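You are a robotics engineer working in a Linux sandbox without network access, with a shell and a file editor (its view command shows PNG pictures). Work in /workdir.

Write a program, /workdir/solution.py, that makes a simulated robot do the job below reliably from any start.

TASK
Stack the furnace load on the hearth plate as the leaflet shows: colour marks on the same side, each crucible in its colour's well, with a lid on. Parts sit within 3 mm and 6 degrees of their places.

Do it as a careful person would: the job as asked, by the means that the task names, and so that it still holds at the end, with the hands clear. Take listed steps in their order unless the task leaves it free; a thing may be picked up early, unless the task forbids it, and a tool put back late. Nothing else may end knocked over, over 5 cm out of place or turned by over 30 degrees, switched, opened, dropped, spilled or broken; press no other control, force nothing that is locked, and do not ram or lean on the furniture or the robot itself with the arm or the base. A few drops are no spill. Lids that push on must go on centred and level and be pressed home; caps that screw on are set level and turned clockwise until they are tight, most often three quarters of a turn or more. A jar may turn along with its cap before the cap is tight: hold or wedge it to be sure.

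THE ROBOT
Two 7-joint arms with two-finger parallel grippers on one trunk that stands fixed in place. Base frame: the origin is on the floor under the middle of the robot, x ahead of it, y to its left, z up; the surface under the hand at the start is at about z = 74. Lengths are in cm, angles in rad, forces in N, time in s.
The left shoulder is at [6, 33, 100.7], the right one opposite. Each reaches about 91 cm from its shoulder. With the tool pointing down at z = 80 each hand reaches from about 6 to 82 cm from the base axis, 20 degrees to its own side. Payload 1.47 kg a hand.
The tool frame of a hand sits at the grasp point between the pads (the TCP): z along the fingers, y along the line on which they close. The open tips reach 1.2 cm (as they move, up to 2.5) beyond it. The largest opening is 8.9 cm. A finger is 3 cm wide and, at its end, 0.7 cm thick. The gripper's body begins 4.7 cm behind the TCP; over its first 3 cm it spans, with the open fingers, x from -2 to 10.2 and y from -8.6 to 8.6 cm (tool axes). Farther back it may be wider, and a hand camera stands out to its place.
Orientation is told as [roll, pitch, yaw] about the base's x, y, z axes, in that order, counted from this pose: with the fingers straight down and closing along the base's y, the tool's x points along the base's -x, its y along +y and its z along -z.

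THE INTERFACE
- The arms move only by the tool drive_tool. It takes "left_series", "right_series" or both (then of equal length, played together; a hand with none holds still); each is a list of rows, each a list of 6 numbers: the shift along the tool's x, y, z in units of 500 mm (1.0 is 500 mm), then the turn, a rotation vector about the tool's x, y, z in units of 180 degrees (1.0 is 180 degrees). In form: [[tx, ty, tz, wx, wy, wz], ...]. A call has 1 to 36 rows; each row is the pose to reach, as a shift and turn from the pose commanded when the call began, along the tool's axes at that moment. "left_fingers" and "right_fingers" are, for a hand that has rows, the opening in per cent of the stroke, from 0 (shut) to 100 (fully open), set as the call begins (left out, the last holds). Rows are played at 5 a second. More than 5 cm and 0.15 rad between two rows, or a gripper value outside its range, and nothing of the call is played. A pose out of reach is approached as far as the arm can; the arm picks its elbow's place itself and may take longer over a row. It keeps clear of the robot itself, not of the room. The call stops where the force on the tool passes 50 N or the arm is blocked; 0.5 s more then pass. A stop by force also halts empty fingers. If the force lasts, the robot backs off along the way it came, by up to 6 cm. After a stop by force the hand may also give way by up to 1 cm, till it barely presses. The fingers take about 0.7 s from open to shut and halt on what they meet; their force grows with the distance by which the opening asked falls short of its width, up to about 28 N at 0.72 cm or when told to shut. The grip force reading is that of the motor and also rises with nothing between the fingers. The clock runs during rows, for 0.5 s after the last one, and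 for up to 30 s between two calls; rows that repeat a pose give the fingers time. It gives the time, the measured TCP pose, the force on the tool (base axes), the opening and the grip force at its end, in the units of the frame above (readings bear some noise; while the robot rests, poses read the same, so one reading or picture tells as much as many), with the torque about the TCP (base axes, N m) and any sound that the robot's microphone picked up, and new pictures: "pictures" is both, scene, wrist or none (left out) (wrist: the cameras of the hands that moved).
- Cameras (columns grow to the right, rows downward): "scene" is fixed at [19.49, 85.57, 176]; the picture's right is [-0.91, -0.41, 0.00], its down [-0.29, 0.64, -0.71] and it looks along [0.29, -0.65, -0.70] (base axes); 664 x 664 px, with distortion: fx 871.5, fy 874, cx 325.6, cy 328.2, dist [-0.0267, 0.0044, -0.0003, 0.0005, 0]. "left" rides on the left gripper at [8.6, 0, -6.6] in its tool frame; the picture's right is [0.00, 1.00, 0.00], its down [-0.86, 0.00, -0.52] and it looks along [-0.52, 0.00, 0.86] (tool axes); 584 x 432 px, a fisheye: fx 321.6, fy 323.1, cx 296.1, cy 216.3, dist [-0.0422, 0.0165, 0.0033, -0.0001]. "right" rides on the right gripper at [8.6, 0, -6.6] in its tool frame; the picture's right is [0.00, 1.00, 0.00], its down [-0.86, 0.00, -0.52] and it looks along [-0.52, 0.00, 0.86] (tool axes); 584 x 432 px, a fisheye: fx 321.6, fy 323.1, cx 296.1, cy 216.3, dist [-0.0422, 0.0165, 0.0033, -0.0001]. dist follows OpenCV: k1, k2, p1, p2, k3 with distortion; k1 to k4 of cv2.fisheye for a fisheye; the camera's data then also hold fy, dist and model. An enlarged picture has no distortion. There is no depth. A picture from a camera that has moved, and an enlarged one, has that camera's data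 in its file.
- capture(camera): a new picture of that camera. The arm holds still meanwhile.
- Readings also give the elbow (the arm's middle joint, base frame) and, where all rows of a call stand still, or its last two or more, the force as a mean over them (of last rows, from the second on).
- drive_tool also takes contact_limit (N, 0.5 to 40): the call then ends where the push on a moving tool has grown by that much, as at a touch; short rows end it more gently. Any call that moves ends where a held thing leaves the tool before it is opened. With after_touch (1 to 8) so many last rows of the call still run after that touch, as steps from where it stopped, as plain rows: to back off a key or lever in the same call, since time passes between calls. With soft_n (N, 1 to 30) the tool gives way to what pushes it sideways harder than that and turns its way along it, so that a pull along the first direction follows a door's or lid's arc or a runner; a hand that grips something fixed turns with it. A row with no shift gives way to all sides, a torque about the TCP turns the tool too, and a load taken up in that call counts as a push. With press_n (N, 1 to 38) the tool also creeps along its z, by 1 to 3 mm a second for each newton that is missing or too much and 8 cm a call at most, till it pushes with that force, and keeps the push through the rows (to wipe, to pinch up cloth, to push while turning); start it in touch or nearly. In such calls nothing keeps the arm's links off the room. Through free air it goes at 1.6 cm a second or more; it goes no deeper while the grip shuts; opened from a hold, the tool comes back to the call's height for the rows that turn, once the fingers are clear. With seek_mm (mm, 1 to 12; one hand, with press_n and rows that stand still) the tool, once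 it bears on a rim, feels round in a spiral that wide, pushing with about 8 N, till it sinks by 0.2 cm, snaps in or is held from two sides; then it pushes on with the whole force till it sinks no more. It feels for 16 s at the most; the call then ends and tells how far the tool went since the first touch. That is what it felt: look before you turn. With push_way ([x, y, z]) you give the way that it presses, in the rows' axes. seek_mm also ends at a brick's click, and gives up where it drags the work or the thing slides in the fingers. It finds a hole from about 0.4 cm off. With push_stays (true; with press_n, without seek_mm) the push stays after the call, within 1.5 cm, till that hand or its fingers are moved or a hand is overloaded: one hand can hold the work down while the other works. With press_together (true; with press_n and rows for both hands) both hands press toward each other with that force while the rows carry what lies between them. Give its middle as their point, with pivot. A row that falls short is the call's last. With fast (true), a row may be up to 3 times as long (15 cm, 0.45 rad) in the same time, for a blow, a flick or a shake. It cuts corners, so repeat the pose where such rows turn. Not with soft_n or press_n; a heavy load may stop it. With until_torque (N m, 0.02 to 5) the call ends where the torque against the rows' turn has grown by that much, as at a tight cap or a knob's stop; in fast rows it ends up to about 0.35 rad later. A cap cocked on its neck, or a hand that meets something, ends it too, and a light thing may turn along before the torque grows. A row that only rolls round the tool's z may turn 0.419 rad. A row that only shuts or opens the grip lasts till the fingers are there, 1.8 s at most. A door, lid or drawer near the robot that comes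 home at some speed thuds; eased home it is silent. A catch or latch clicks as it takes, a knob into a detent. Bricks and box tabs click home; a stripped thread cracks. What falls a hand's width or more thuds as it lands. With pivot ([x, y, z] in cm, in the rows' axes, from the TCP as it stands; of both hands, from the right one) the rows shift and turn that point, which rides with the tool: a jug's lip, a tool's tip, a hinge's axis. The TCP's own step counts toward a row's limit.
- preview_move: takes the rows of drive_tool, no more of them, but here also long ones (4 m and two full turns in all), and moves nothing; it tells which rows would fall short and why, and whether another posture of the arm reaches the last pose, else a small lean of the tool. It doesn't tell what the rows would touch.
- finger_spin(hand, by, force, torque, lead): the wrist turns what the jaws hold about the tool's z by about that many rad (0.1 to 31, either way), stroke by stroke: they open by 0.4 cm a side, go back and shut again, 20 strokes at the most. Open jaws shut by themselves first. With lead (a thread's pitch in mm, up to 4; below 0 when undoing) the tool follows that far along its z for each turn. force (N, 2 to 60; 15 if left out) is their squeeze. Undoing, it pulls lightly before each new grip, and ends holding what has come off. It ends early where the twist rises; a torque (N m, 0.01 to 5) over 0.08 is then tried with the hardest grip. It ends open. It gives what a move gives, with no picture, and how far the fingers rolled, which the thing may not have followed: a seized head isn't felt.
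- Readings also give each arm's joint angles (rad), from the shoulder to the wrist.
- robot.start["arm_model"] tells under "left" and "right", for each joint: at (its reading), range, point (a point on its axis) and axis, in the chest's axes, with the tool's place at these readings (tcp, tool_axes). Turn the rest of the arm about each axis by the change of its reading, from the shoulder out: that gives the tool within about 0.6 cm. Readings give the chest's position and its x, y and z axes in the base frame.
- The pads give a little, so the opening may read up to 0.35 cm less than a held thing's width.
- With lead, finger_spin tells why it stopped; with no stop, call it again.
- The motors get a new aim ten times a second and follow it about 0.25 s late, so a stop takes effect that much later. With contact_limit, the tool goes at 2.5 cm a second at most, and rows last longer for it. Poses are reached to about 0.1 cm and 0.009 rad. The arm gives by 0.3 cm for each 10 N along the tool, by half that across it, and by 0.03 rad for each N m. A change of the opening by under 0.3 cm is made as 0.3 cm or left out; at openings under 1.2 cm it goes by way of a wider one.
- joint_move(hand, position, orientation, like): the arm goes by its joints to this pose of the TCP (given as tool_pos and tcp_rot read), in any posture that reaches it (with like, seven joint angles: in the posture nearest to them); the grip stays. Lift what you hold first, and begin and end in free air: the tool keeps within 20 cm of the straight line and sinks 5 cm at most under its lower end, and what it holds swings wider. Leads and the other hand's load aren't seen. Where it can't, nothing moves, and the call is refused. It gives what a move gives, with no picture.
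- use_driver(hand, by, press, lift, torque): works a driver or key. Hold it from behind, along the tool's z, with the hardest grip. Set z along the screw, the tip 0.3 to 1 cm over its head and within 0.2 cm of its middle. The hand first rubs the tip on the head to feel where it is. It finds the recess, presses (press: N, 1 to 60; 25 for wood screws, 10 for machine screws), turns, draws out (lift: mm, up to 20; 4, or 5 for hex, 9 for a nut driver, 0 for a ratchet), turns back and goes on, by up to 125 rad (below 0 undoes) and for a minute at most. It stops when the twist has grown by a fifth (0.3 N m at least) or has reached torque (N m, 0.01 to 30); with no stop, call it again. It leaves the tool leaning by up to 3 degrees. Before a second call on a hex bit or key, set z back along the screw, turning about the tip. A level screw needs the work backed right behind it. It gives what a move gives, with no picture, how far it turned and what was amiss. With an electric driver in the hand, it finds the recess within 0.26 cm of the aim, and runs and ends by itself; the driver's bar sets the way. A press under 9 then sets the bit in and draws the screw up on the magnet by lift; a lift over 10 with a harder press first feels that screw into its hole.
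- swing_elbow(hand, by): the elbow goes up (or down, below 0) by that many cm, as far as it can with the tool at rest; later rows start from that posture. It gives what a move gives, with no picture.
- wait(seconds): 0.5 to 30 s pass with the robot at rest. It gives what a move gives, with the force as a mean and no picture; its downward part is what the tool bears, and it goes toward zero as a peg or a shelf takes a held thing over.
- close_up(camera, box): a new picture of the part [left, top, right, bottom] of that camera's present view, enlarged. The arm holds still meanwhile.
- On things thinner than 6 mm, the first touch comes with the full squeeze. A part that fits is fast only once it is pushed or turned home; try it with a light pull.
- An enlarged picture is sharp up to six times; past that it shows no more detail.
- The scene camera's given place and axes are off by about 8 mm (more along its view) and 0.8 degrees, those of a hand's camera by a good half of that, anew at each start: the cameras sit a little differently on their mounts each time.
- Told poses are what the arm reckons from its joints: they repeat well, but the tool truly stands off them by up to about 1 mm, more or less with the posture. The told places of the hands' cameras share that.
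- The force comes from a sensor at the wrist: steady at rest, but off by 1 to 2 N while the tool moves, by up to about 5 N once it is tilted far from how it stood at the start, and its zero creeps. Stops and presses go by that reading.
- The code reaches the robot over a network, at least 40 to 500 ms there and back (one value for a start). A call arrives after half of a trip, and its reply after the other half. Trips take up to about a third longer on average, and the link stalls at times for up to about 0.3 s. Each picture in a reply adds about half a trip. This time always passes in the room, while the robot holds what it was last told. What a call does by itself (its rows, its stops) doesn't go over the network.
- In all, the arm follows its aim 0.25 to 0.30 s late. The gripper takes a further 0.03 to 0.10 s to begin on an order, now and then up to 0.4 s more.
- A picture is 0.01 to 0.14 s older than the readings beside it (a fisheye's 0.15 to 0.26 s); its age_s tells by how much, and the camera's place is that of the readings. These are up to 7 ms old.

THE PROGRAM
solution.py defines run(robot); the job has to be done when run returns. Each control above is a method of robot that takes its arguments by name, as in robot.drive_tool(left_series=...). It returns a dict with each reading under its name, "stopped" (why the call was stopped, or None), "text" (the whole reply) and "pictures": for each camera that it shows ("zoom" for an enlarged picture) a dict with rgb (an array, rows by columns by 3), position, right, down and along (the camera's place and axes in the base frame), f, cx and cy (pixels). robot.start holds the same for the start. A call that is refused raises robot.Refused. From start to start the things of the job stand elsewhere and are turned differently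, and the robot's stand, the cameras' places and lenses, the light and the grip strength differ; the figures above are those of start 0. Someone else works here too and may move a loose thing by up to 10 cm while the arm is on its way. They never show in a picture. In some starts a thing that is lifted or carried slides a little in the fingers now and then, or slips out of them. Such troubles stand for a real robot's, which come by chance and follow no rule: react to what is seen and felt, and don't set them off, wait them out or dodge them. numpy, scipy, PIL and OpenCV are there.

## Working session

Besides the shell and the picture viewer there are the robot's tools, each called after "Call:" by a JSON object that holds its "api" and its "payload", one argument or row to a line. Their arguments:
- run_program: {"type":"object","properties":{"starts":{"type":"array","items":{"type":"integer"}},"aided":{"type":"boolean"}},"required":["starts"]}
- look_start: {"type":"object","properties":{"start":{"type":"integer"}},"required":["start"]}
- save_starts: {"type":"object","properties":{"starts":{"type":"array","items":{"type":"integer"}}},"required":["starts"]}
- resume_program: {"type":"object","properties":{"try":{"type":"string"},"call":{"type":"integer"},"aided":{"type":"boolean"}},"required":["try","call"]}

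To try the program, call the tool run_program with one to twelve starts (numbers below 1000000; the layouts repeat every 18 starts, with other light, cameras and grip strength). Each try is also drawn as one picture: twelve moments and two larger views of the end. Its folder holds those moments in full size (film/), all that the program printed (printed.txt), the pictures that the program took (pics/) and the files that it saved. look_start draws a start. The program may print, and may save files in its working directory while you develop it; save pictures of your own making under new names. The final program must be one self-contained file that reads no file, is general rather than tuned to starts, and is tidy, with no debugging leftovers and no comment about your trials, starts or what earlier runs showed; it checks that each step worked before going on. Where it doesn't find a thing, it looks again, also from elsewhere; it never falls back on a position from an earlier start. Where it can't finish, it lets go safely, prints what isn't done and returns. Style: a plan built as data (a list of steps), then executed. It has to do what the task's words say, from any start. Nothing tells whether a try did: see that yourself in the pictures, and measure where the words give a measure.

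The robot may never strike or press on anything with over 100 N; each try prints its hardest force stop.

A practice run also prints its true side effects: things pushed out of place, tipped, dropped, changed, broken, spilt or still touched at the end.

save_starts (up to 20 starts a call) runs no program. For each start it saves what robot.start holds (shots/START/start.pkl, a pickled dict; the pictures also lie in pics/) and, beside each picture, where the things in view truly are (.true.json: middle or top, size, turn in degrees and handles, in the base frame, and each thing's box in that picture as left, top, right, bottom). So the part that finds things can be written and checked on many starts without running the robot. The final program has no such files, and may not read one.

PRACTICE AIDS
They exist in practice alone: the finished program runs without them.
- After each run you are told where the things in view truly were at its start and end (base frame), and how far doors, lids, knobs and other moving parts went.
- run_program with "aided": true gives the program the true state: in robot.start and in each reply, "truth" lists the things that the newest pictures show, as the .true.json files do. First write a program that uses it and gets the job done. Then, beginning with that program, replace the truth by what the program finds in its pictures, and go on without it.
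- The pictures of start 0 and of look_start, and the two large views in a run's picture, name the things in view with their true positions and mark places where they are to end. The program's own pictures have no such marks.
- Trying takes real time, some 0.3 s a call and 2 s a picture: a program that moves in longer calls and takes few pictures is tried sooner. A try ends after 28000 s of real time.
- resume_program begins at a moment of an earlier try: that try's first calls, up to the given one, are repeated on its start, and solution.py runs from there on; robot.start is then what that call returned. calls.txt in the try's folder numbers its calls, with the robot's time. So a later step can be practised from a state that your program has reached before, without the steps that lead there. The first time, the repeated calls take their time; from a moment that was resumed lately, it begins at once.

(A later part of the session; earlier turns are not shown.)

View /workdir/v/a.png

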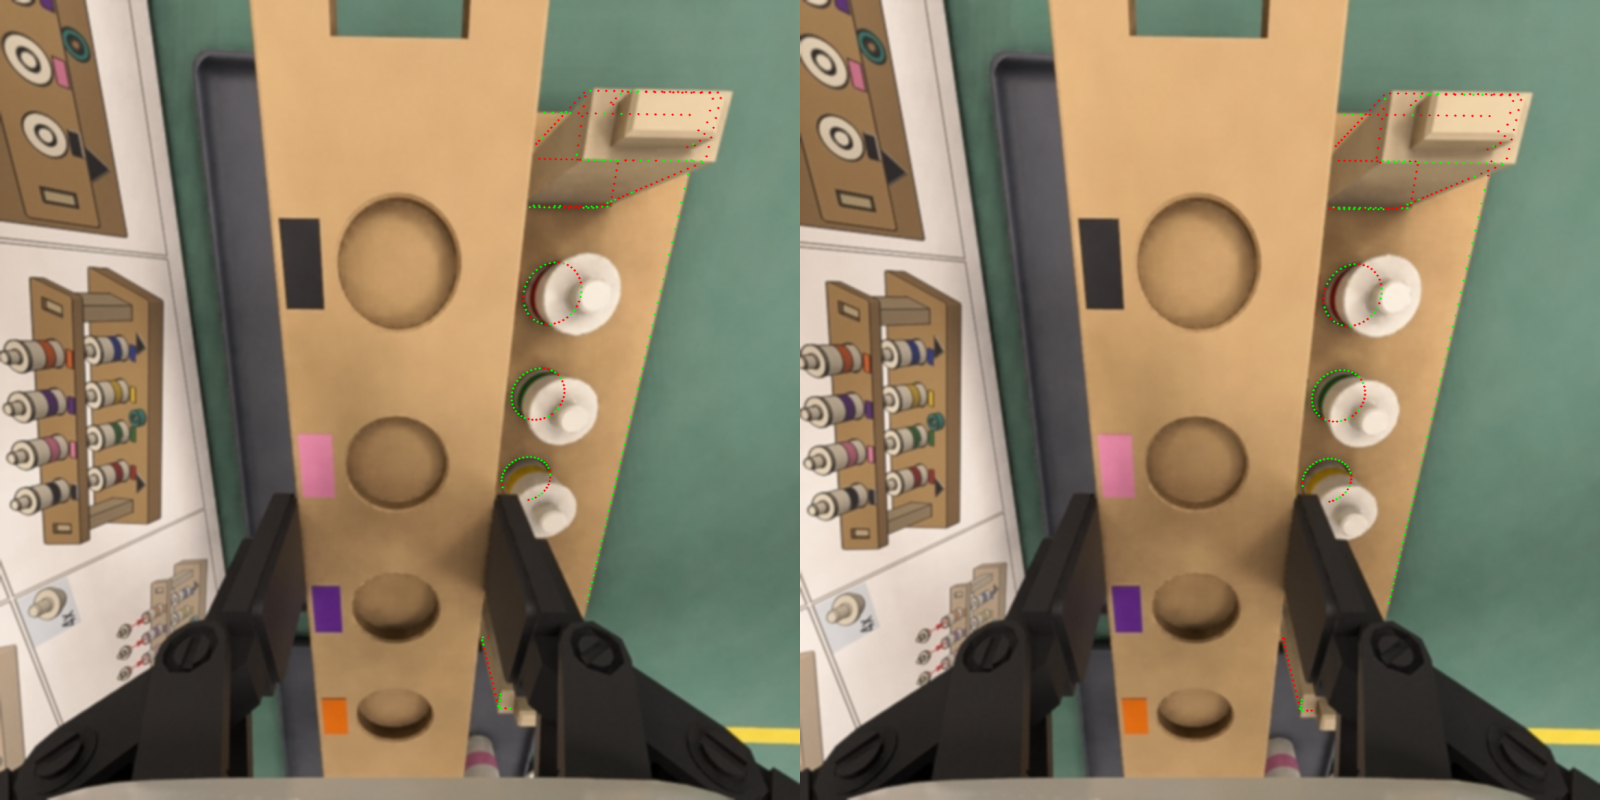

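```bash
cd /workdir && for d in runs/03[12349]_start*; do awk -v d=${d#runs/} '/STEP shelf/{p=1} /STEP black/{p=0} p&&/grasp/{g=$0; sub(/.*tool/,"tool",g)} p&&/sight_base/{s=$0; sub(/.*\] d /,"d ",s); sub(/tool.*\] s/,"s",s)} p&&/SHORT/{print d, g, s, $4,$5,$6,$7}' $d/out.txt | cut -c1-150; done
```

```text
031_start100 tool [ 90. -10.  -0.] w 5.4 cost 3.9 d [-0.11 -0.01  0.01] s0.99 sh0.23 [ 0.06 -0.01 0.15]
031_start122 tool [-90. -10.   0.] w 5.4 cost 2.5 d [ 0.12 -0.02  0.07] s0.85 sh0.30 [-0.02 -0.04 -0.03] 
031_start123 tool [ 90. -10.   0.] w 5.4 cost 2.5 d [ 0.04 -0.04 -0.  ] s0.93 sh0.22 [-0.01 0.02 0.02] 
031_start124 tool [86.  0.  0.] w 5.4 cost 2.2 d [0.04 0.   0.11] s0.96 sh0.29 [ 0.01 -0.04 -0.05]
031_start125 tool [-90. -40.  -0.] w 5.4 cost 11.8 d [-0.23 -0.13  0.01] s0.88 sh0.18 [ 0.04 -0.01 0.03]
031_start126 tool [ 90. -10.  -0.] w 5.4 cost 3.1 d [-0.08  0.15  0.05] s0.90 sh0.25 [-0.01 -0. -0.01] 
031_start127 tool [91. -0.  0.] w 5.4 cost 1.8 d [ 0.02 -0.    0.03] s0.92 sh0.24 [ 0.01 0.01 -0.03]
031_start128 tool [-90. -10.  -0.] w 5.4 cost 3.0 d [-0.08  0.07  0.03] s0.90 sh0.17 [-0.01 -0.01 0.05] 
031_start129 tool [-90. -20.  -0.] w 5.4 cost 5.4 d [-0.01  0.05 -0.02] s0.98 sh0.09 [ 0.03 -0.02 0.09]
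031_start130 tool [ 90. -10.  -0.] w 5.4 cost 2.9 d [-0.01 -0.02  0.04] s0.95 sh0.31 [-0.03 0.05 -0.02] 
031_start131 tool [-90.  -0.   0.] w 5.4 cost 1.9 d [0.1  0.14 0.11] s0.93 sh0.23 [-0.02 0.02 -0.06] 
031_start132 tool [-90. -10.   0.] w 5.4 cost 3.1 d [0.04 0.14 0.19] s0.92 sh0.28 [ 0.05 -0.01 -0.04]
032_start133 tool [-85. -30.  -0.] w 5.4 cost 6.8 d [0.1  0.25 0.06] s0.90 sh0.23 [-0.02 0.03 -0.11] 
032_start134 tool [94.  0. -0.] w 5.4 cost 2.1 d [-0.    0.    0.06] s0.91 sh0.28 [ 0.03 -0.01 -0.08]
032_start135 tool [90.  0.  0.] w 5.4 cost 1.9 d [ 0.06 -0.02  0.07] s0.91 sh0.31 [ 0.03 0.08 -0.03]
032_start136 tool [ 90. -10.  -0.] w 5.4 cost 3.7 d [-0.09 -0.01 -0.12] s0.94 sh0.16 [ 0.02 -0.04 0.08]
032_start137 tool [ 90. -30.  -0.] w 5.4 cost 7.2 d [ 0.03 -0.02  0.03] s0.90 sh0.20 [ 0.04 0.02 -0.04]
032_start138 tool [ 90. -40.   0.] w 5.4 cost 10.9 d [-0.04 -0.01  0.01] s0.97 sh0.15 [-0.01 -0.01 -0.08] 
032_start139 tool [ 90. -20.   0.] w 5.4 cost 5.1 d [0.07 0.04 0.01] s0.88 sh0.21 [ 0. 0.03 -0.02]
032_start140 tool [-90. -10.   0.] w 5.4 cost 2.5 d [ 0.02 -0.03  0.08] s0.95 sh0.34 [-0.03 0.02 -0.09] 
032_start141 tool [ 90. -10.   0.] w 5.4 cost 2.5 d [-0.02 -0.05 -0.01] s0.92 sh0.23 [0.01 0.04 0.05] 
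032_start142 tool [ 86. -10.  -0.] w 5.4 cost 2.2 d [0.12 0.13 0.16] s0.93 sh0.31 [ 0.04 -0.01 -0.08]
032_start143 tool [-90. -40.  -0.] w 5.4 cost 11.8 d [ 0.09 -0.03 -0.  ] s0.98 sh0.17 [ 0.04 -0.03 -0.17]
032_start144 tool [ 90. -10.   0.] w 5.4 cost 3.1 d [-0.01 -0.07  0.03] s0.92 sh0.26 [ 0.04 0.08 -0.04]
033_start104729 tool [-89.  -0.  -0.] w 5.4 cost 2.0 d [ 0.07 -0.1   0.12] s0.97 sh0.30 [ 0.03 -0.04 -0.03]
033_start20011 tool [ 90. -20.   0.] w 5.4 cost 6.1 d [0.   0.02 0.02] s0.91 sh0.27 [ 0.01 -0.02 -0.06]
033_start250001 tool [-90. -40.  -0.] w 5.4 cost 11.0 d [-0.05  0.05  0.02] s0.98 sh0.18 [ 0. -0.05 -0.06]
033_start31416 tool [-90. -10.   0.] w 5.4 cost 2.9 d [-0.04 -0.14  0.1 ] s0.91 sh0.24 [0. 0. 0.03] 
033_start333333 tool [90. -0. -0.] w 5.4 cost 1.9 d [-0.1  -0.07 -0.08] s0.93 sh0.26 [0. 0. 0.] 
033_start420042 tool [ 90. -40.   0.] w 5.4 cost 10.1 d [ 0.12 -0.03  0.07] s0.98 sh0.17 [ 0.03 -0.01 -0.17]
033_start47777 tool [-90.   0.   0.] w 5.4 cost 2.0 d [0.12 0.03 0.06] s0.91 sh0.21 [0.05 0. 0.02] 
033_start58213 tool [91. -0.  0.] w 5.4 cost 1.8 d [-0.05 -0.05  0.03] s0.98 sh0.20 [ 0.01 0. -0.06]
033_start60004 tool [ 90. -10.   0.] w 5.4 cost 3.9 d [0.01 0.06 0.01] s0.97 sh0.12 [0.05 0.01 0.05] 
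033_start81818 tool [94.  0. -0.] w 5.4 cost 2.1 d [-0.06  0.04  0.02] s0.94 sh0.31 [ 0.02 0.03 -0.04]
033_start93456 tool [ 90. -10.   0.] w 5.4 cost 3.1 d [-0.01 -0.08  0.02] s0.93 sh0.30 [ 0.06 -0.01 0.03]
034_start77123 tool [ 90. -30.  -0.] w 5.4 cost 7.2 d [ 0.01 -0.05 -0.01] s0.86 sh0.19 [-0.02 -0.03 0.01] 
039_start500010 tool [-90. -10.   0.] w 5.4 cost 3.0 d [-0.12 -0.02  0.05] s0.90 sh0.26 [ 0.06 -0.03 0.05]
039_start500014 tool [ 90. -10.   0.] w 5.4 cost 3.8 d [-0.09  0.03  0.16] s0.95 sh0.17 [0.03 0. 0.07] 
```

```bash
cd /workdir; ls; wc -l src/*; diff -r src /tmp/src_037 && echo same; cat build.sh; cat src/50_work.py
```

```text
build.sh
dev
pics
runs
shots
solution.py
src
start0
v
  365 src/10_geometry.py
   51 src/15_plan.py
  245 src/20_vision.py
  205 src/30_hand.py
  230 src/40_bench.py
  474 src/50_work.py
 1570 total
same
#!/bin/bash
cd /workdir; cat src/[0-9]*.py > solution.py
[ "$1" = final ] || cat dev/hook.py $1 >> solution.py
python -c "import solution"
python dev/lint.py $([ "$1" = final ] && echo all)


# ---------------------------------------------------------------- choosing grasps

TOUCHING = 0.15     # at this gap the hand may touch a thing
COLLIDES = 70       # the cost of a pose at which it does
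DETOUR = 20         # the cost of putting a part down to take it anew


@dataclass
class Grasp:
    hand: Hand
    thing: Thing
    local: np.ndarray   # the pose of the tool in the frame of the thing
    width: float
    cost: float
    direct: bool        # whether the part can go straight to its place in this hold

    @property
    def tool(self):
        return self.thing.pose @ self.local

    @property
    def opening(self):
        return self.width + self.thing.kind.leeway

    def touches(self, thing):
        return thing.gap(carry(self.tool, sweep(round(self.opening, 1)))) < TOUCHING


def holds(kind):
    """The ways to hold a part, as: pose of the tool in its frame, width, drawback.

    Leaning, off its middle or askew, the hand reaches farther.
    """
    if kind is SHELF:
        variants = [*product((0, 10, 20, 30, 40), (0, 1, 2), (0,)),
                    *product((30, 40), (2,), (-10, -5, 5, 10))]
    else:
        variants = [(lean, -0.6 * np.sign(lean) * (kind in (LID, RING)), 0)
                    for lean in (0, 10, 20, 30, -10, -20)]
    for (yaw, width), (lean, offset, skew) in product(kind.grips, variants):
        height = kind.grip_height + 1.35 * abs(np.sin(np.radians(lean)))
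        tips = pose(yaw=yaw) @ tool_pose((-offset, 0, height), skew, lean)
        drawback = (lean / 15) ** 2 * (3 if kind in (LID, RING) else 1) + (lean < 0)
        yield (tips @ pose((0, 0, -tip_length(width))), width + 0.02 * abs(skew),
               drawback + abs(offset) + abs(skew))


def lying_holds(kind):
    """The like for a part that lies: holds in which it can be stood up, or else laid down anew."""
    for ((yaw, width), flank), lean in product(zip(kind.grips, kind.flanks), (-30, 60, 90, 110)):
        past_axis = min(flank - 0.2 - 1.4 * abs(np.cos(np.radians(lean))), 1.1)
        tips = tool_pose((np.sign(lean) * past_axis, 0, kind.grip_height + 0.6), 0, lean)
        yield pose(yaw=yaw) @ tips @ pose((0, 0, -tip_length(width))), width, 0


def awkwardness(hand, tool, opening, target, obstacles):
    """What speaks against a pose of the tool: reach, twist, room and the camera's sight."""
    forearm = forearm_end(tool)
    if forearm[:, 2].min() < target[:, 2].min() + 1.5:
        return np.inf
    least, most = sorted((hand.spare(tool), hand.spare(raised(tool, 10))))
    if least < 0.4 or most > FOLDED or hand.stretch(tool)[0] < 21:
        return np.inf
    twist = abs(hand.twist(tool))
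    _, pitch, roll = angles_of(tool)
    if twist > 140 or abs(roll) > 25 or pitch > 40:
        return np.inf
    skin = np.vstack([carry(tool, sweep(round(opening, 1))), forearm])
    gap = min((thing.gap(skin) for thing in obstacles), default=3)
    blocked = hidden(carry(tool, MOUNT[:3, 3]), target, obstacles).mean()
    return (max(0.6 * (2.5 - least), 0.3 * (most - 28), 0) + (twist / 100) ** 2 + (roll / 12) ** 2
            + 4 * max(1.3 - gap, 0) ** 2 + COLLIDES * (gap < TOUCHING) + 5 * blocked)


def best_turn(hand, kind, at, local, opening, obstacles, shunned=()):
    """The best of the turns that leave a part as it is, for a tool at `local`; with its cost.

    Poses of the tool like those in `shunned` cost more.
    """
    target = carry(at, kind.shape.corners)
    turns = [pose(yaw=yaw) for yaw in range(0, 360, kind.turn)]
    costs = [awkwardness(hand, tool, opening, target, obstacles)
             + 3 * sum(distance(tool, bad) < 2 and angle_between(tool, bad) < 25 for bad in shunned)
             for tool in (at @ turn @ local for turn in turns)]
    return turns[np.argmin(costs)], min(costs)


# ---------------------------------------------------------------- the work

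STATIONS = ((60, 0), (60, 28), (60, -30), (50, 14), (50, -14), (62, 44), (62, -46), (68, 14),
            (68, -16), (45, 36), (45, -36))
TRIES = 8


class Worker:
    def __init__(self, robot):
        self.robot = robot
        self.hands = [Hand(robot, "left", 1), Hand(robot, "right", -1)]
        self.bench = Bench()
        self.busy = None    # the hand that is not parked
        self.done = set()   # the names of the steps that have worked
        self.places = []    # the places that have been filled
        self.shunned = []   # poses of a tool at which something went wrong
        self.stations = deque(STATIONS)
        self.offers = 0     # how many more times the load may be brought to its place

    def execute(self, plan):
        """Always do the first step that is not done; a look may find one undone again."""
        failures = Counter()
        while step := next((step for step in plan if step.name not in self.done), None):
            try:
                getattr(self, step.action)(*step.arguments)
                self.done.add(step.name)
            except (Trouble, self.robot.Refused) as trouble:
                print(f"{step.name}: {trouble}")
                failures[step.name] += 1
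                if failures[step.name] == TRIES:
                    raise

    # moving about

    def travel(self, hand, tool, opening=None):
        """Go up, across and to a safe height over `tool`, once the other hand has made room."""
        if self.busy is not hand or (hand.cramped and not hand.load):
            self.withdraw()
        self.busy = hand
        self.cross(hand, tool, opening)

    def cross(self, hand, tool, opening=None):
        level = self.bench.safe_level()
        if distance(above := hand.lifted(hand.aim, level), hand.aim) > 0.3:
            hand.move(above)
        hand.move(hand.lifted(tool, level), level, opening)

    def descend(self, hand, tool):
        """Come straight down to the pose; tell whether something was touched on the way."""
        above = hand.lifted(tool, self.bench.safe_level())
        if distance(hand.tool, above) > 0.3 or angle_between(hand.tool, above) > 1:
            self.cross(hand, tool)
        return hand.feel(above, tool)

    def park(self, hand):
        with suppress(FellShort):
            self.cross(hand, tool_pose((52, 60 * hand.side, self.bench.table + 24), 30 * hand.side))
        if (hand.cramped or abs(hand.joints[2]) > 35) and not hand.load:
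            hand.unwind()

    def withdraw(self):
        if self.busy:
            self.park(self.busy)
        self.busy = None

    def unfold(self):
        for hand in self.hands:
            height = max(hand.tool[2, 3], self.bench.table + 24)
            hand.move(tool_pose((*hand.tool[:2, 3], height), hand.bearing(hand.tool)))
            self.park(hand)

    # looking round

    def free_hand(self, y):
        """An empty hand with which to look at something that far to the left."""
        return max([hand for hand in self.hands if not hand.load] or self.hands,
                   key=lambda hand: hand.side * np.clip(y, -40, 40) + 16 * (hand is self.busy))

    def look_at(self, hand, target, yaw, lean, away, box=WIDE):
        self.travel(hand, hand.eased(aimed(target, yaw, lean, away), 2), FULL_OPENING)
        return hand.look(box)

    def overview(self, x, y):
        return self.look_at(self.free_hand(y), (min(x, 66), y, self.bench.table), 0, 31, 32)

    def survey(self):
        """Find the plate, and make sure that what has been put on it still sits right."""
        bench = self.bench
        stations = [thing.middle[:2] for thing in bench.known(PLATE)] + list(STATIONS)
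        if not any(bench.find_plate(self.overview(*spot), spot) for spot in stations):
            raise Trouble("the plate was not found")
        places = [place for place in self.places if not self.covered(place)]
        if places:
            middle = np.mean([bench.seat(place)[:3, 3] for place in places], axis=0)
            view = self.look_at(self.free_hand(middle[1]), middle, 0, 0, 24)
            bench.find_plate(view, middle[:2])
            for place in places:
                if bench.sits(view, place) is False:
                    self.confirm(place)

    def covered(self, place):
        """Whether something has been put on or over that place."""
        later = self.places[self.places.index(place) + 1:]
        return any(other.base == place.name or other.kind is SHELF for other in later)

    def confirm(self, place):
        """Look at a doubtful part from other sides. If it does not sit, it has to be put anew."""
        bench, thing = self.bench, self.bench.built[place.name]
        hand, large = self.free_hand(thing.middle[1]), thing.kind is SHELF
        for yaw in (-40, 40):
            view = self.look_at(hand, thing.middle, hand.bearing(thing.pose) + yaw, 10,
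                                24 if large else 16, WIDE if large else MEDIUM)
            if bench.sits(view, place):
                return
        self.places.remove(place)
        self.done.discard(place.name)
        bench.loose.append(bench.built.pop(place.name))
        raise Trouble(f"the {place.name} does not sit right")

    def calibrate(self, index):
        hand, bench = self.hands[index], self.bench
        plate = bench.built["plate"]
        bearing = hand.bearing(plate.pose)
        views = [self.look_at(hand, plate.middle, bearing + yaw * hand.side, lean, 24)
                 for yaw, lean in ((100, 0), (40, 40), (0, -5), (-50, 30), (-100, 0))]
        self.done.discard(FIND_PLATE)
        hand.calibrate(views, plate)
        self.done.add(FIND_PLATE)
        bench.table = plate.pose[2, 3] - PLATE_THICK

    def scout(self, x, y, sought):
        self.bench.refresh(self.overview(x, y), np.array([min(x, 66) + 4, y, 0]), 24, sought)

    def search(self, found, sought=None):
        """Look at the table from one station after the other, till `found()` holds."""
        if sought and self.busy and not found():
            self.scout(*self.busy.tool[:2, 3], sought)
        for _ in STATIONS * (2 if sought else 1):
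            if not found():
                self.scout(*self.stations[0], sought)
                self.stations.rotate(-1)

    def take_stock(self):
        self.search(lambda: all(len(self.bench.known(kind)) >= kind.count for kind in PARTS))

    # picking

    def parts_for(self, place):
        """The parts that will do; one that already lies on the place has to be the one."""
        parts, seat = list(filter(place.takes, self.bench.loose)), self.bench.seat(place)
        return [thing for thing in parts if distance(thing.pose, seat) < 2.5] or parts

    def placing(self, hand, place, local, width):
        """How best to turn a part that is held at `local` in its place, and what that costs."""
        seat = self.bench.seat(place)
        skin = carry(seat, place.kind.shape.skin)
        obstacles = [thing for thing in self.bench.things() if thing.gap(skin) > 0.3]
        return best_turn(hand, place.kind, seat, local, width + 0.8, obstacles, self.shunned)

    def choose(self, place, parts):
        """The part, hand and grasp that are least awkward, both to take it and to place it.

        Where no grasp will do for both, one that gets the part to a spare place is chosen.
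        """
        kind, bench, grasps = place.kind, self.bench, []
        stands, *beds = bench.spare_places(kind)
        for goals, lying, detours in (([place], False, 0), (stands, False, 1), (stands, True, 1),
                                      (list(chain(*beds)), True, 2)):
            things = [thing for thing in parts if thing.lying == lying]
            ways = (lying_holds if lying else holds)(kind) if things else ()
            for hand, (local, width, drawback) in product(self.hands, ways):
                cost = drawback + DETOUR * detours
                if cost > min((grasp.cost for grasp in grasps), default=np.inf):
                    continue
                cost += min((self.placing(hand, goal, local, width)[1] for goal in goals),
                            default=np.inf)
                for thing in things if cost < np.inf else ():
                    turn, taking = best_turn(hand, kind, thing.pose, local, width + kind.leeway,
                                             bench.things(thing), self.shunned)
                    taking += distance(thing.pose, bench.seat(place)) / 15 + 2 * thing.misses
                    grasps.append(
                        Grasp(hand, thing, turn @ local, width, cost + taking, not detours))
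        best = min(grasps, key=lambda grasp: grasp.cost, default=None)
        if best is None or best.cost == np.inf:
            bench.loose = [thing for thing in bench.loose if thing not in parts]
            raise Trouble("no hand can reach the part")
        return best

    def approach(self, place):
        """Bring a hand over a part for the place, and make sure that it still stands there."""
        bench = self.bench
        for _ in range(TRIES):
            self.search(lambda: self.parts_for(place), place.kind)
            if not self.parts_for(place):
                raise LookupError(f"no part was found for the {place.name}")
            grasp = self.choose(place, self.parts_for(place))
            hand, thing, middle = grasp.hand, grasp.thing, grasp.thing.middle
            self.travel(hand, grasp.tool, grasp.opening)
            before = {other: other.pose for other in bench.loose}
            view = hand.look(WIDE if thing.kind is SHELF else MEDIUM)
            bench.refresh(view, middle, 14, thing.kind if fallen(thing.pose) else None)
            if thing not in self.parts_for(place):
                self.shunned.append(grasp.tool)
            elif all(other in before and distance(other.pose, before[other]) < 0.7
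                     for other in bench.loose if norm(other.middle - middle) < 9):
                return grasp
        raise Trouble("the part does not stay where it is")

    def unblocked(self, grasp):
        """The grasp or, if another part is in its way, one to take that part aside."""
        for thing in self.bench.loose:
            if thing is not grasp.thing and thing.kind.grips and grasp.touches(thing):
                other = self.choose(next(self.bench.spare_places(thing.kind))[0], [thing])
                if other.cost < COLLIDES:
                    self.travel(other.hand, other.tool, other.opening)
                    return other
        return grasp

    def pick(self, grasp):
        hand, thing, kind = grasp.hand, grasp.thing, grasp.thing.kind
        thing.misses += 1
        self.shunned.append(grasp.tool)
        if self.descend(hand, raised(grasp.tool, 0.7)):
            raise Trouble("the fingers met something on the way down")
        found = self.bench.measure(hand.look(WIDE if kind is SHELF else NEAR), kind, thing.pose,
                                   self.bench.things(thing))
        if found.support > (0.6 if fallen(thing.pose) else 0.7):
            thing.pose = found.pose
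        elif found.share > 0.15:
            self.bench.loose.remove(thing)
            raise Trouble("the part is not between the fingers")
        hand.feel(grasp.tool)
        if distance(hand.tool, grasp.tool) > min(0.1 + 0.25 * thing.misses, 0.75):
            raise Trouble("the fingers do not get round the part")
        hand.set_fingers(0)
        if abs(hand.width - grasp.width) > 0.45:
            hand.set_fingers(grasp.opening)
            raise Trouble("the fingers did not close on the part")
        self.bench.loose.remove(thing)
        hand.take(thing)
        thing.misses, self.shunned, self.offers = 0, [], 2 if grasp.direct else 0

    def fetch(self, place):
        """The hand with a part for the place, in a hold in which it may go in."""
        for _ in range(2 * TRIES):
            hand = next((hand for hand in self.hands if hand.load), None)
            if hand is None:
                self.pick(self.unblocked(self.approach(place)))
            elif self.offers and place.takes(hand.load):
                self.offers -= 1
                return hand
            else:
                self.set_aside(hand)
        raise Trouble("the part cannot be held in a way that suits its place")

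    # placing

    def sight_load(self, hand, view):
        """Measure how the load lies in the fingers, where it may have slid up or down."""
        load, axes = hand.load, pose(yaw=angles_of(hand.tool)[0])
        low, high = (hand.tool @ hand.taken)[2, 3] + np.array(load.kind.play)
        fits = []
        for slides in ((0, -0.35, -0.7, -1.05), (0.25, 0.5, 0.8, 1.2, -1.4)):
            fits += [fit(view, load.kind.shape, raised(load.pose, slide), HELD, axes=axes)
                     for slide in slides]
            found = max((new for new in fits if low < new.pose[2, 3] < high), default=Fit(None),
                        key=lambda new: new.support - 0.1 * distance(new.pose, load.pose))
            if found.support > 0.75:
                break
        if found.support < 0.6:
            raise Trouble("the part does not show in the fingers")
        load.pose, hand.grip = found.pose, inv(hand.tool) @ found.pose

    def sight_base(self, hand, view, place):
        base = self.bench.built[place.base]
        others = self.bench.things(base) + [hand.load]
        found = fit(view, base.kind.shape, base.pose, (1, 1, 0.1, 0.01, 0.01, 2), others)
        if found.share < 0.12:
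            return
        if found.support < 0.45:
            self.done.discard(FIND_PLATE)
            raise Trouble(f"the {place.base} is not where it was")
        if base.kind is PLATE:
            self.bench.move_plate(found.pose)
        else:
            base.pose = found.pose

    def lower(self, hand, place):
        """Bring the load into its place, and let go once it is felt to be home."""
        kind, bench = place.kind, self.bench
        large = kind is SHELF

        def goal(height=0.0):
            return raised(bench.seat(place) @ turn @ inv(hand.grip), height)

        def home(margin=0.5):
            return hand.tool[2, 3] < goal(margin * kind.sink)[2, 3]

        for _ in range(2):
            turn, cost = self.placing(hand, place, inv(hand.grip), hand.width)
            if cost > COLLIDES:
                raise Trouble("the part cannot be placed as it is held")
            grip = hand.grip
            short = np.copysign(7 * large, hand.tool[0, 3] - goal()[0, 3])
            self.travel(hand, shifted(goal(), [short, 0, 0]))
            view = hand.look(WIDE if large else MEDIUM)
            self.sight_load(hand, view)
            self.sight_base(hand, view, place)
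            if angle_between(grip, hand.grip) < 5:
                break
        if self.descend(hand, goal(kind.sink + 1.0)):
            raise Trouble("the part met something on the way down")
        view = hand.look(WIDE if large else NEAR)
        self.sight_load(hand, view)
        if not large:
            self.sight_base(hand, view, place)
        hand.move(goal(kind.sink + 0.4))
        hand.feel(goal(-0.3), stride=0.2)
        down = list(hand.tool[2, :3] * -1)
        if not home(0.3):
            hand.drive([hand.aim] * 12, press_n=6, soft_n=1, push_way=down)
        if not home() and kind is not RING:
            hand.drive([hand.aim] * 3, press_n=8, seek_mm=3, push_way=down)
        if not home():
            raise Trouble("the part does not go into its place")
        return self.let_go(hand)

    def let_go(self, hand):
        thing, hand.load = hand.load, None
        self.bench.loose.append(thing)
        hand.set_fingers(hand.width + 0.8)
        hand.move(raised(hand.aim, 5))
        return thing

    def set_aside(self, hand):
        """Stand the load on the table by feel or, if the hold does not allow that, lay it there."""
        for spare in chain(*self.bench.spare_places(hand.load.kind)):
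            turn, cost = self.placing(hand, spare, inv(hand.grip), hand.width)
            if cost < COLLIDES:
                break
        else:
            raise Trouble("the part cannot be put down as it is held")
        goal = self.bench.seat(spare) @ turn @ inv(hand.grip)
        self.shunned.append(goal)
        self.travel(hand, goal)
        if not self.descend(hand, raised(goal, 1)):
            hand.feel(raised(goal, -1), stride=0.2)
        self.let_go(hand)

    def put(self, place):
        try:
            hand = self.fetch(place)
            thing = self.lower(hand, place)
        except Dropped:
            self.done.discard(FIND_PLATE)
            self.scout(*self.busy.tool[:2, 3], place.kind)
            raise
        self.bench.loose.remove(thing)
        self.bench.built[place.name] = thing
        self.places.append(place)
        if not self.bench.sits(hand.look(WIDE if thing.kind is SHELF else NEAR), place):
            self.confirm(place)

    def give_up(self):
        """Put down what is held, at a spare place or else where it is, and take the hands away."""
        for hand in self.hands:
            with suppress(Trouble, self.robot.Refused):
                if hand.load:
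                    self.set_aside(hand)
            with suppress(Trouble, self.robot.Refused):
                if hand.load:
                    hand.feel(raised(hand.aim, self.bench.table - hand.load.heights.min()))
                    self.let_go(hand)
        with suppress(Trouble, self.robot.Refused):
            self.withdraw()


def run(robot):
    worker, plan = Worker(robot), make_plan()
    try:
        worker.execute(plan)
    except Exception as error:
        undone = [step.name for step in plan if step.name not in worker.done]
        print(f"Giving up ({error}). Not done: {', '.join(undone)}")
        worker.give_up()
```

```bash
cd /workdir; cat src/30_hand.py; cat dev/t89.py
```

```text
# ---------------------------------------------------------------- the hands

MOUNT = rigid((8.63, 0, -6.62), [[0, -0.8559, -0.5172], [1, 0, 0], [0, -0.5172, 0.8559]])
WIDE, MEDIUM, NEAR = [72, 30, 520, 362], [120, 30, 472, 370], [166, 130, 426, 390]
FULL_OPENING = 8.9
TOUCH = 4   # N
WRIST_BACK, WRIST_OFFSET, WRIST_RADIUS, ARM_LENGTH = 24.7, 7.6, 6, 64.87
FOLDED = 36     # with more reach than this to spare, the arm comes too near the body
HALF_BALL = np.vstack([circle(np.sin(a), -np.cos(a), sides=16) for a in (0, 0.4, 0.8, 1.3)])


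def angles_of(tool):
    return Rotation.from_matrix((tool @ FLIP)[:3, :3]).as_euler("ZYX", degrees=True)


def aimed(target, yaw, lean, away):
    """The pose of the tool from which its camera looks at `target`."""
    camera = tool_pose((0, 0, 0), yaw, lean) @ MOUNT
    return tool_pose(target - camera[:3, 3] - away * camera[:3, 2], yaw, lean)


def forearm_end(tool):
    """Points on the underside of the forearm's end, which hangs below a leaning tool."""
    axis = tool[:3, 2]
    middle = tool[:3, 3] - WRIST_BACK * axis - WRIST_OFFSET * unit(UP - axis * axis[2])
    return middle + WRIST_RADIUS * HALF_BALL


def sighting(view, near, reach):
    """The view, the plate's pose in its camera's frame and some points in sight; or None."""
    fits = []
    for x, y in product((0, -reach, reach), repeat=2):
        start = near @ pose((x, y, 0))
        fits.append(fit(view, PLATE.shape, start, (1, 1, 1, 2, 2, 3), reach=reach))
        if fits[-1].support > 0.9:
            break
    found = best_of(fits)
    if found.support < 0.7:
        return None
    points = view.outline(PLATE.shape, found.pose)[0]
    points = carry(inv(found.pose), points[view.shows(points)])
    return view, inv(view.camera) @ found.pose, points[::len(points) // 8]


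class Hand:
    def __init__(self, robot, name, side):
        self.robot, self.name, self.side = robot, name, side
        model = robot.start["arm_model"][name]
        self.shoulder = np.add(robot.start["chest position"], model["point"][0])
        self.shoulder_sense = np.sign(model["axis"][0][2])
        self.wrist_sense = -np.sign(np.dot(model["axis"][6], model["tool_axes"][2]))
        self.mount = MOUNT
        self.load = None    # the thing between the fingers
        self.grip = None    # its pose in the tool frame
        self.taken = None   # that pose as it was taken
        self.span = 0       # the opening at which it was taken
        self.read(robot.start)
        self.aim = self.tool    # the pose last commanded, which the tool misses by a little

    def read(self, reply):
        self.orientation = list(reply[f"{self.name}_tcp_rot"])
        turn = Rotation.from_euler("xyz", self.orientation).as_matrix()
        self.tool = rigid(reply[f"{self.name}_tool_pos"], turn * [-1, 1, -1])
        self.width = reply[f"{self.name}_gripper_width"]
        self.joints = np.degrees(reply[f"{self.name}_joint angles"])
        if self.load:
            self.load.pose = self.tool @ self.grip

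    def stretch(self, tool):
        """From the shoulder to the wrist."""
        return tool[:3, 3] - WRIST_BACK * tool[:3, 2] - self.shoulder

    def spare(self, tool):
        """How much reach the arm has left at this pose."""
        stretch = self.stretch(tool)
        along_tool = stretch @ tool[:3, 2]
        across = norm(stretch - along_tool * tool[:3, 2])
        return ARM_LENGTH - np.hypot(along_tool, across - WRIST_OFFSET)

    def eased(self, tool, least):
        """The pose, shifted if it leaves less reach than that or folds the arm too far."""
        spare, outward = self.spare(tool), unit(self.stretch(tool) * [1, 1, 0])
        return shifted(tool, (spare - np.clip(spare, least, FOLDED + 2)) * outward)

    def bearing(self, tool):
        x, y, _ = tool[:3, 3] - self.shoulder
        return np.degrees(np.arctan2(y, x))

    def twist(self, tool):
        """About how far the last joint is from its middle at this pose."""
        return wrap(angles_of(tool)[0] - self.bearing(tool))

    def lifted(self, tool, level):
        """The pose, or one above it at which the hand and its load stay above that level."""
        low = carry(tool, gripper(round(self.width, 1)).corners)[:, 2].min()
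        if self.load:
            low = min(low, Thing(self.load.kind, tool @ self.grip).heights.min())
        return raised(tool, max(level - low, 0))

    def route(self, stops, stride):
        """Poses through the stops that keep the last joint and the reach within their limits."""
        poses, start = [], self.aim
        wrist = self.wrist_sense * self.joints[6]
        twist = wrist + wrap(self.twist(start) - wrist)
        for end in stops:
            angles, shift = angles_of(start), end[:3, 3] - start[:3, 3]
            turn = angles_of(end) - angles
            turn[0] = self.bearing(end) + self.twist(end) - self.bearing(start) - twist
            count = int(max(norm(shift) / stride, abs(turn).sum() / 7.5)) + 1
            spare = np.clip(min(self.spare(start), self.spare(end)), 0.3, 1)
            for share in np.arange(1, count + 1) / count:
                tool = pose(start[:3, 3] + share * shift, *(angles + share * turn)) @ FLIP
                poses.append(self.eased(tool, spare))
            start, twist = end, self.twist(end)
        return poses + poses[-1:]

    def drive(self, poses, opening=None, **options):
        """Play the poses in one call; tell why it was stopped, if it was."""
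        steps = [inv(self.aim) @ tool for tool in poses]
        options[f"{self.name}_series"] = [
            [*step[:3, 3] / 50, *Rotation.from_matrix(step[:3, :3]).as_rotvec() / np.pi]
            for step in steps]
        if opening is not None:
            options[f"{self.name}_fingers"] = min(100 * opening / FULL_OPENING, 100)
        reply = self.robot.drive_tool(**options)
        self.read(reply)
        miss = inv(poses[-1]) @ self.tool
        turn = Rotation.from_matrix(miss[:3, :3]).as_rotvec()
        trust = 0.25 if norm(miss[:3, 3]) < 0.2 and norm(turn) < 0.014 else 1
        believed = rigid(trust * miss[:3, 3], Rotation.from_rotvec(trust * turn).as_matrix())
        self.aim = poses[-1] @ believed
        if self.load and self.width < self.span - 0.45:
            self.load = None
            raise Dropped("the part slipped out of the fingers")
        return reply["stopped"]

    def move(self, tool, level=0, opening=None):
        """Go through free air, all the way above that level."""
        poses = [self.lifted(at, level) for at in self.route([tool], 3.0 if self.load else 4.0)]
        for part in np.array_split(poses, len(poses) // 22 + 1):
            if stopped := self.drive(part, opening):
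                raise Trouble(f"the {self.name} arm was stopped: {stopped}")
        if distance(self.tool, poses[-1]) > 1.5 or angle_between(self.tool, poses[-1]) > 4:
            raise FellShort(f"the {self.name} arm fell short")

    def feel(self, *stops, stride=0.5):
        """Go slowly, and stop at a touch. Tell whether there was one."""
        way = sum(map(distance, (self.aim, *stops), stops))
        return bool(self.drive(self.route(stops, max(stride, way / 28)), contact_limit=TOUCH))

    @property
    def cramped(self):
        """Whether the shoulder has wound round or the wrist has flipped, towards their stops."""
        winding = self.shoulder_sense * self.joints[0] - self.bearing(self.tool)
        return abs(winding) > 75 or self.joints[5] < 0

    def unwind(self):
        """Bring the elbow up over the line from the shoulder to the tool."""
        like = np.radians([self.shoulder_sense * self.bearing(self.tool), 15, 0, 100, 0, 80, 0])
        self.read(self.robot.joint_move(hand=self.name, position=self.tool[:3, 3].tolist(),
                                        orientation=self.orientation, like=like.tolist()))
        self.aim = self.tool

    def set_fingers(self, opening):
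        self.drive([self.aim] * 3, opening)

    def take(self, thing):
        """The fingers have shut on the thing, which centres it and turns it square to them."""
        grip = inv(self.tool) @ thing.pose
        if not thing.kind.round:
            across = max([*grip[:3, :3].T, *-grip[:3, :3].T], key=lambda axis: axis[1])
            grip = rigid(0, Rotation.align_vectors([(0, 1, 0)], [across])[0].as_matrix()) @ grip
        grip[1, 3] -= carry(grip, thing.kind.shape.middle)[1]
        self.load, self.grip, self.taken, self.span = thing, grip, grip, self.width

    def look(self, box):
        picture = self.robot.close_up(camera=self.name, box=box)["pictures"]["zoom"]
        return View(picture, self.tool, self.mount, self.width)

    def calibrate(self, views, plate):
        """Find how the camera sits on the hand, from pictures of the plate taken all round it."""
        def unpack(values):
            turn = Rotation.from_rotvec(values[3:6], degrees=True).as_matrix()
            return MOUNT @ rigid(values[:3], turn), pose(values[6:9], values[9])

        def misfit(values):
            mount, at = unpack(values)
            seen = [carry(inv(view.tool @ mount) @ at, points) - carry(local, points)
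                    for view, local, points in sightings]
            return np.r_[np.concatenate(seen).ravel(), 0.02 * values[:6]]

        values = np.r_[np.zeros(6), plate.pose[:3, 3], yaw_of(plate.pose)]
        for reach, needed in ((1.2, 2), (0.8, 3), (0.5, len(views) - 1)):
            for view in views:
                view.use(self.mount)
            sightings = [seen for view in views if (seen := sighting(view, plate.pose, reach))]
            if len(sightings) < needed:
                raise Trouble("the plate was not seen from all sides")
            result = least_squares(misfit, values, loss="soft_l1", f_scale=0.05)
            values = result.x
            self.mount, plate.pose = unpack(values)
        if result.fun.std() > 0.15:
            raise Trouble("the pictures of the plate do not agree")
import sys; sys.path.insert(0,'dev')
from lib import *
from collections import defaultdict
S=defaultdict(list)
for d in sorted(glob.glob('runs/03[2349]_start*')):
    L=load(os.path.basename(d))
    for f in L['fits']:
        if f['who'][0]=='sight_base':
            S[f['kind']].append((f['support'],f['share'],norm((f['pose']-f['start'])[:2,3])))
            if f['support']<0.8 and f['share']>.12:
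                v=L['view'](f['view']);k=KN[f['kind']]
                F=[fit(v,k.shape,shifted(f['start'],(x,y,0)),f['slack'],others(f)) for x,y in product((0,-.3,.3),repeat=2)]
                b=max(F,key=lambda g:g.support)
                if distance(b.pose,f['pose'])>.08: print(d[5:],f['view'],k.name,'was %.2f sh%.2f'%(f['support'],f['share']),(f['pose']-f['start'])[:3,3].round(2),'best %.2f'%b.support,(b.pose-f['start'])[:3,3].round(2),flush=True)
for k,a in S.items(): print(k,len(a),np.percentile(np.array(a),[0,1,5,50,95,100],axis=0).T)
```

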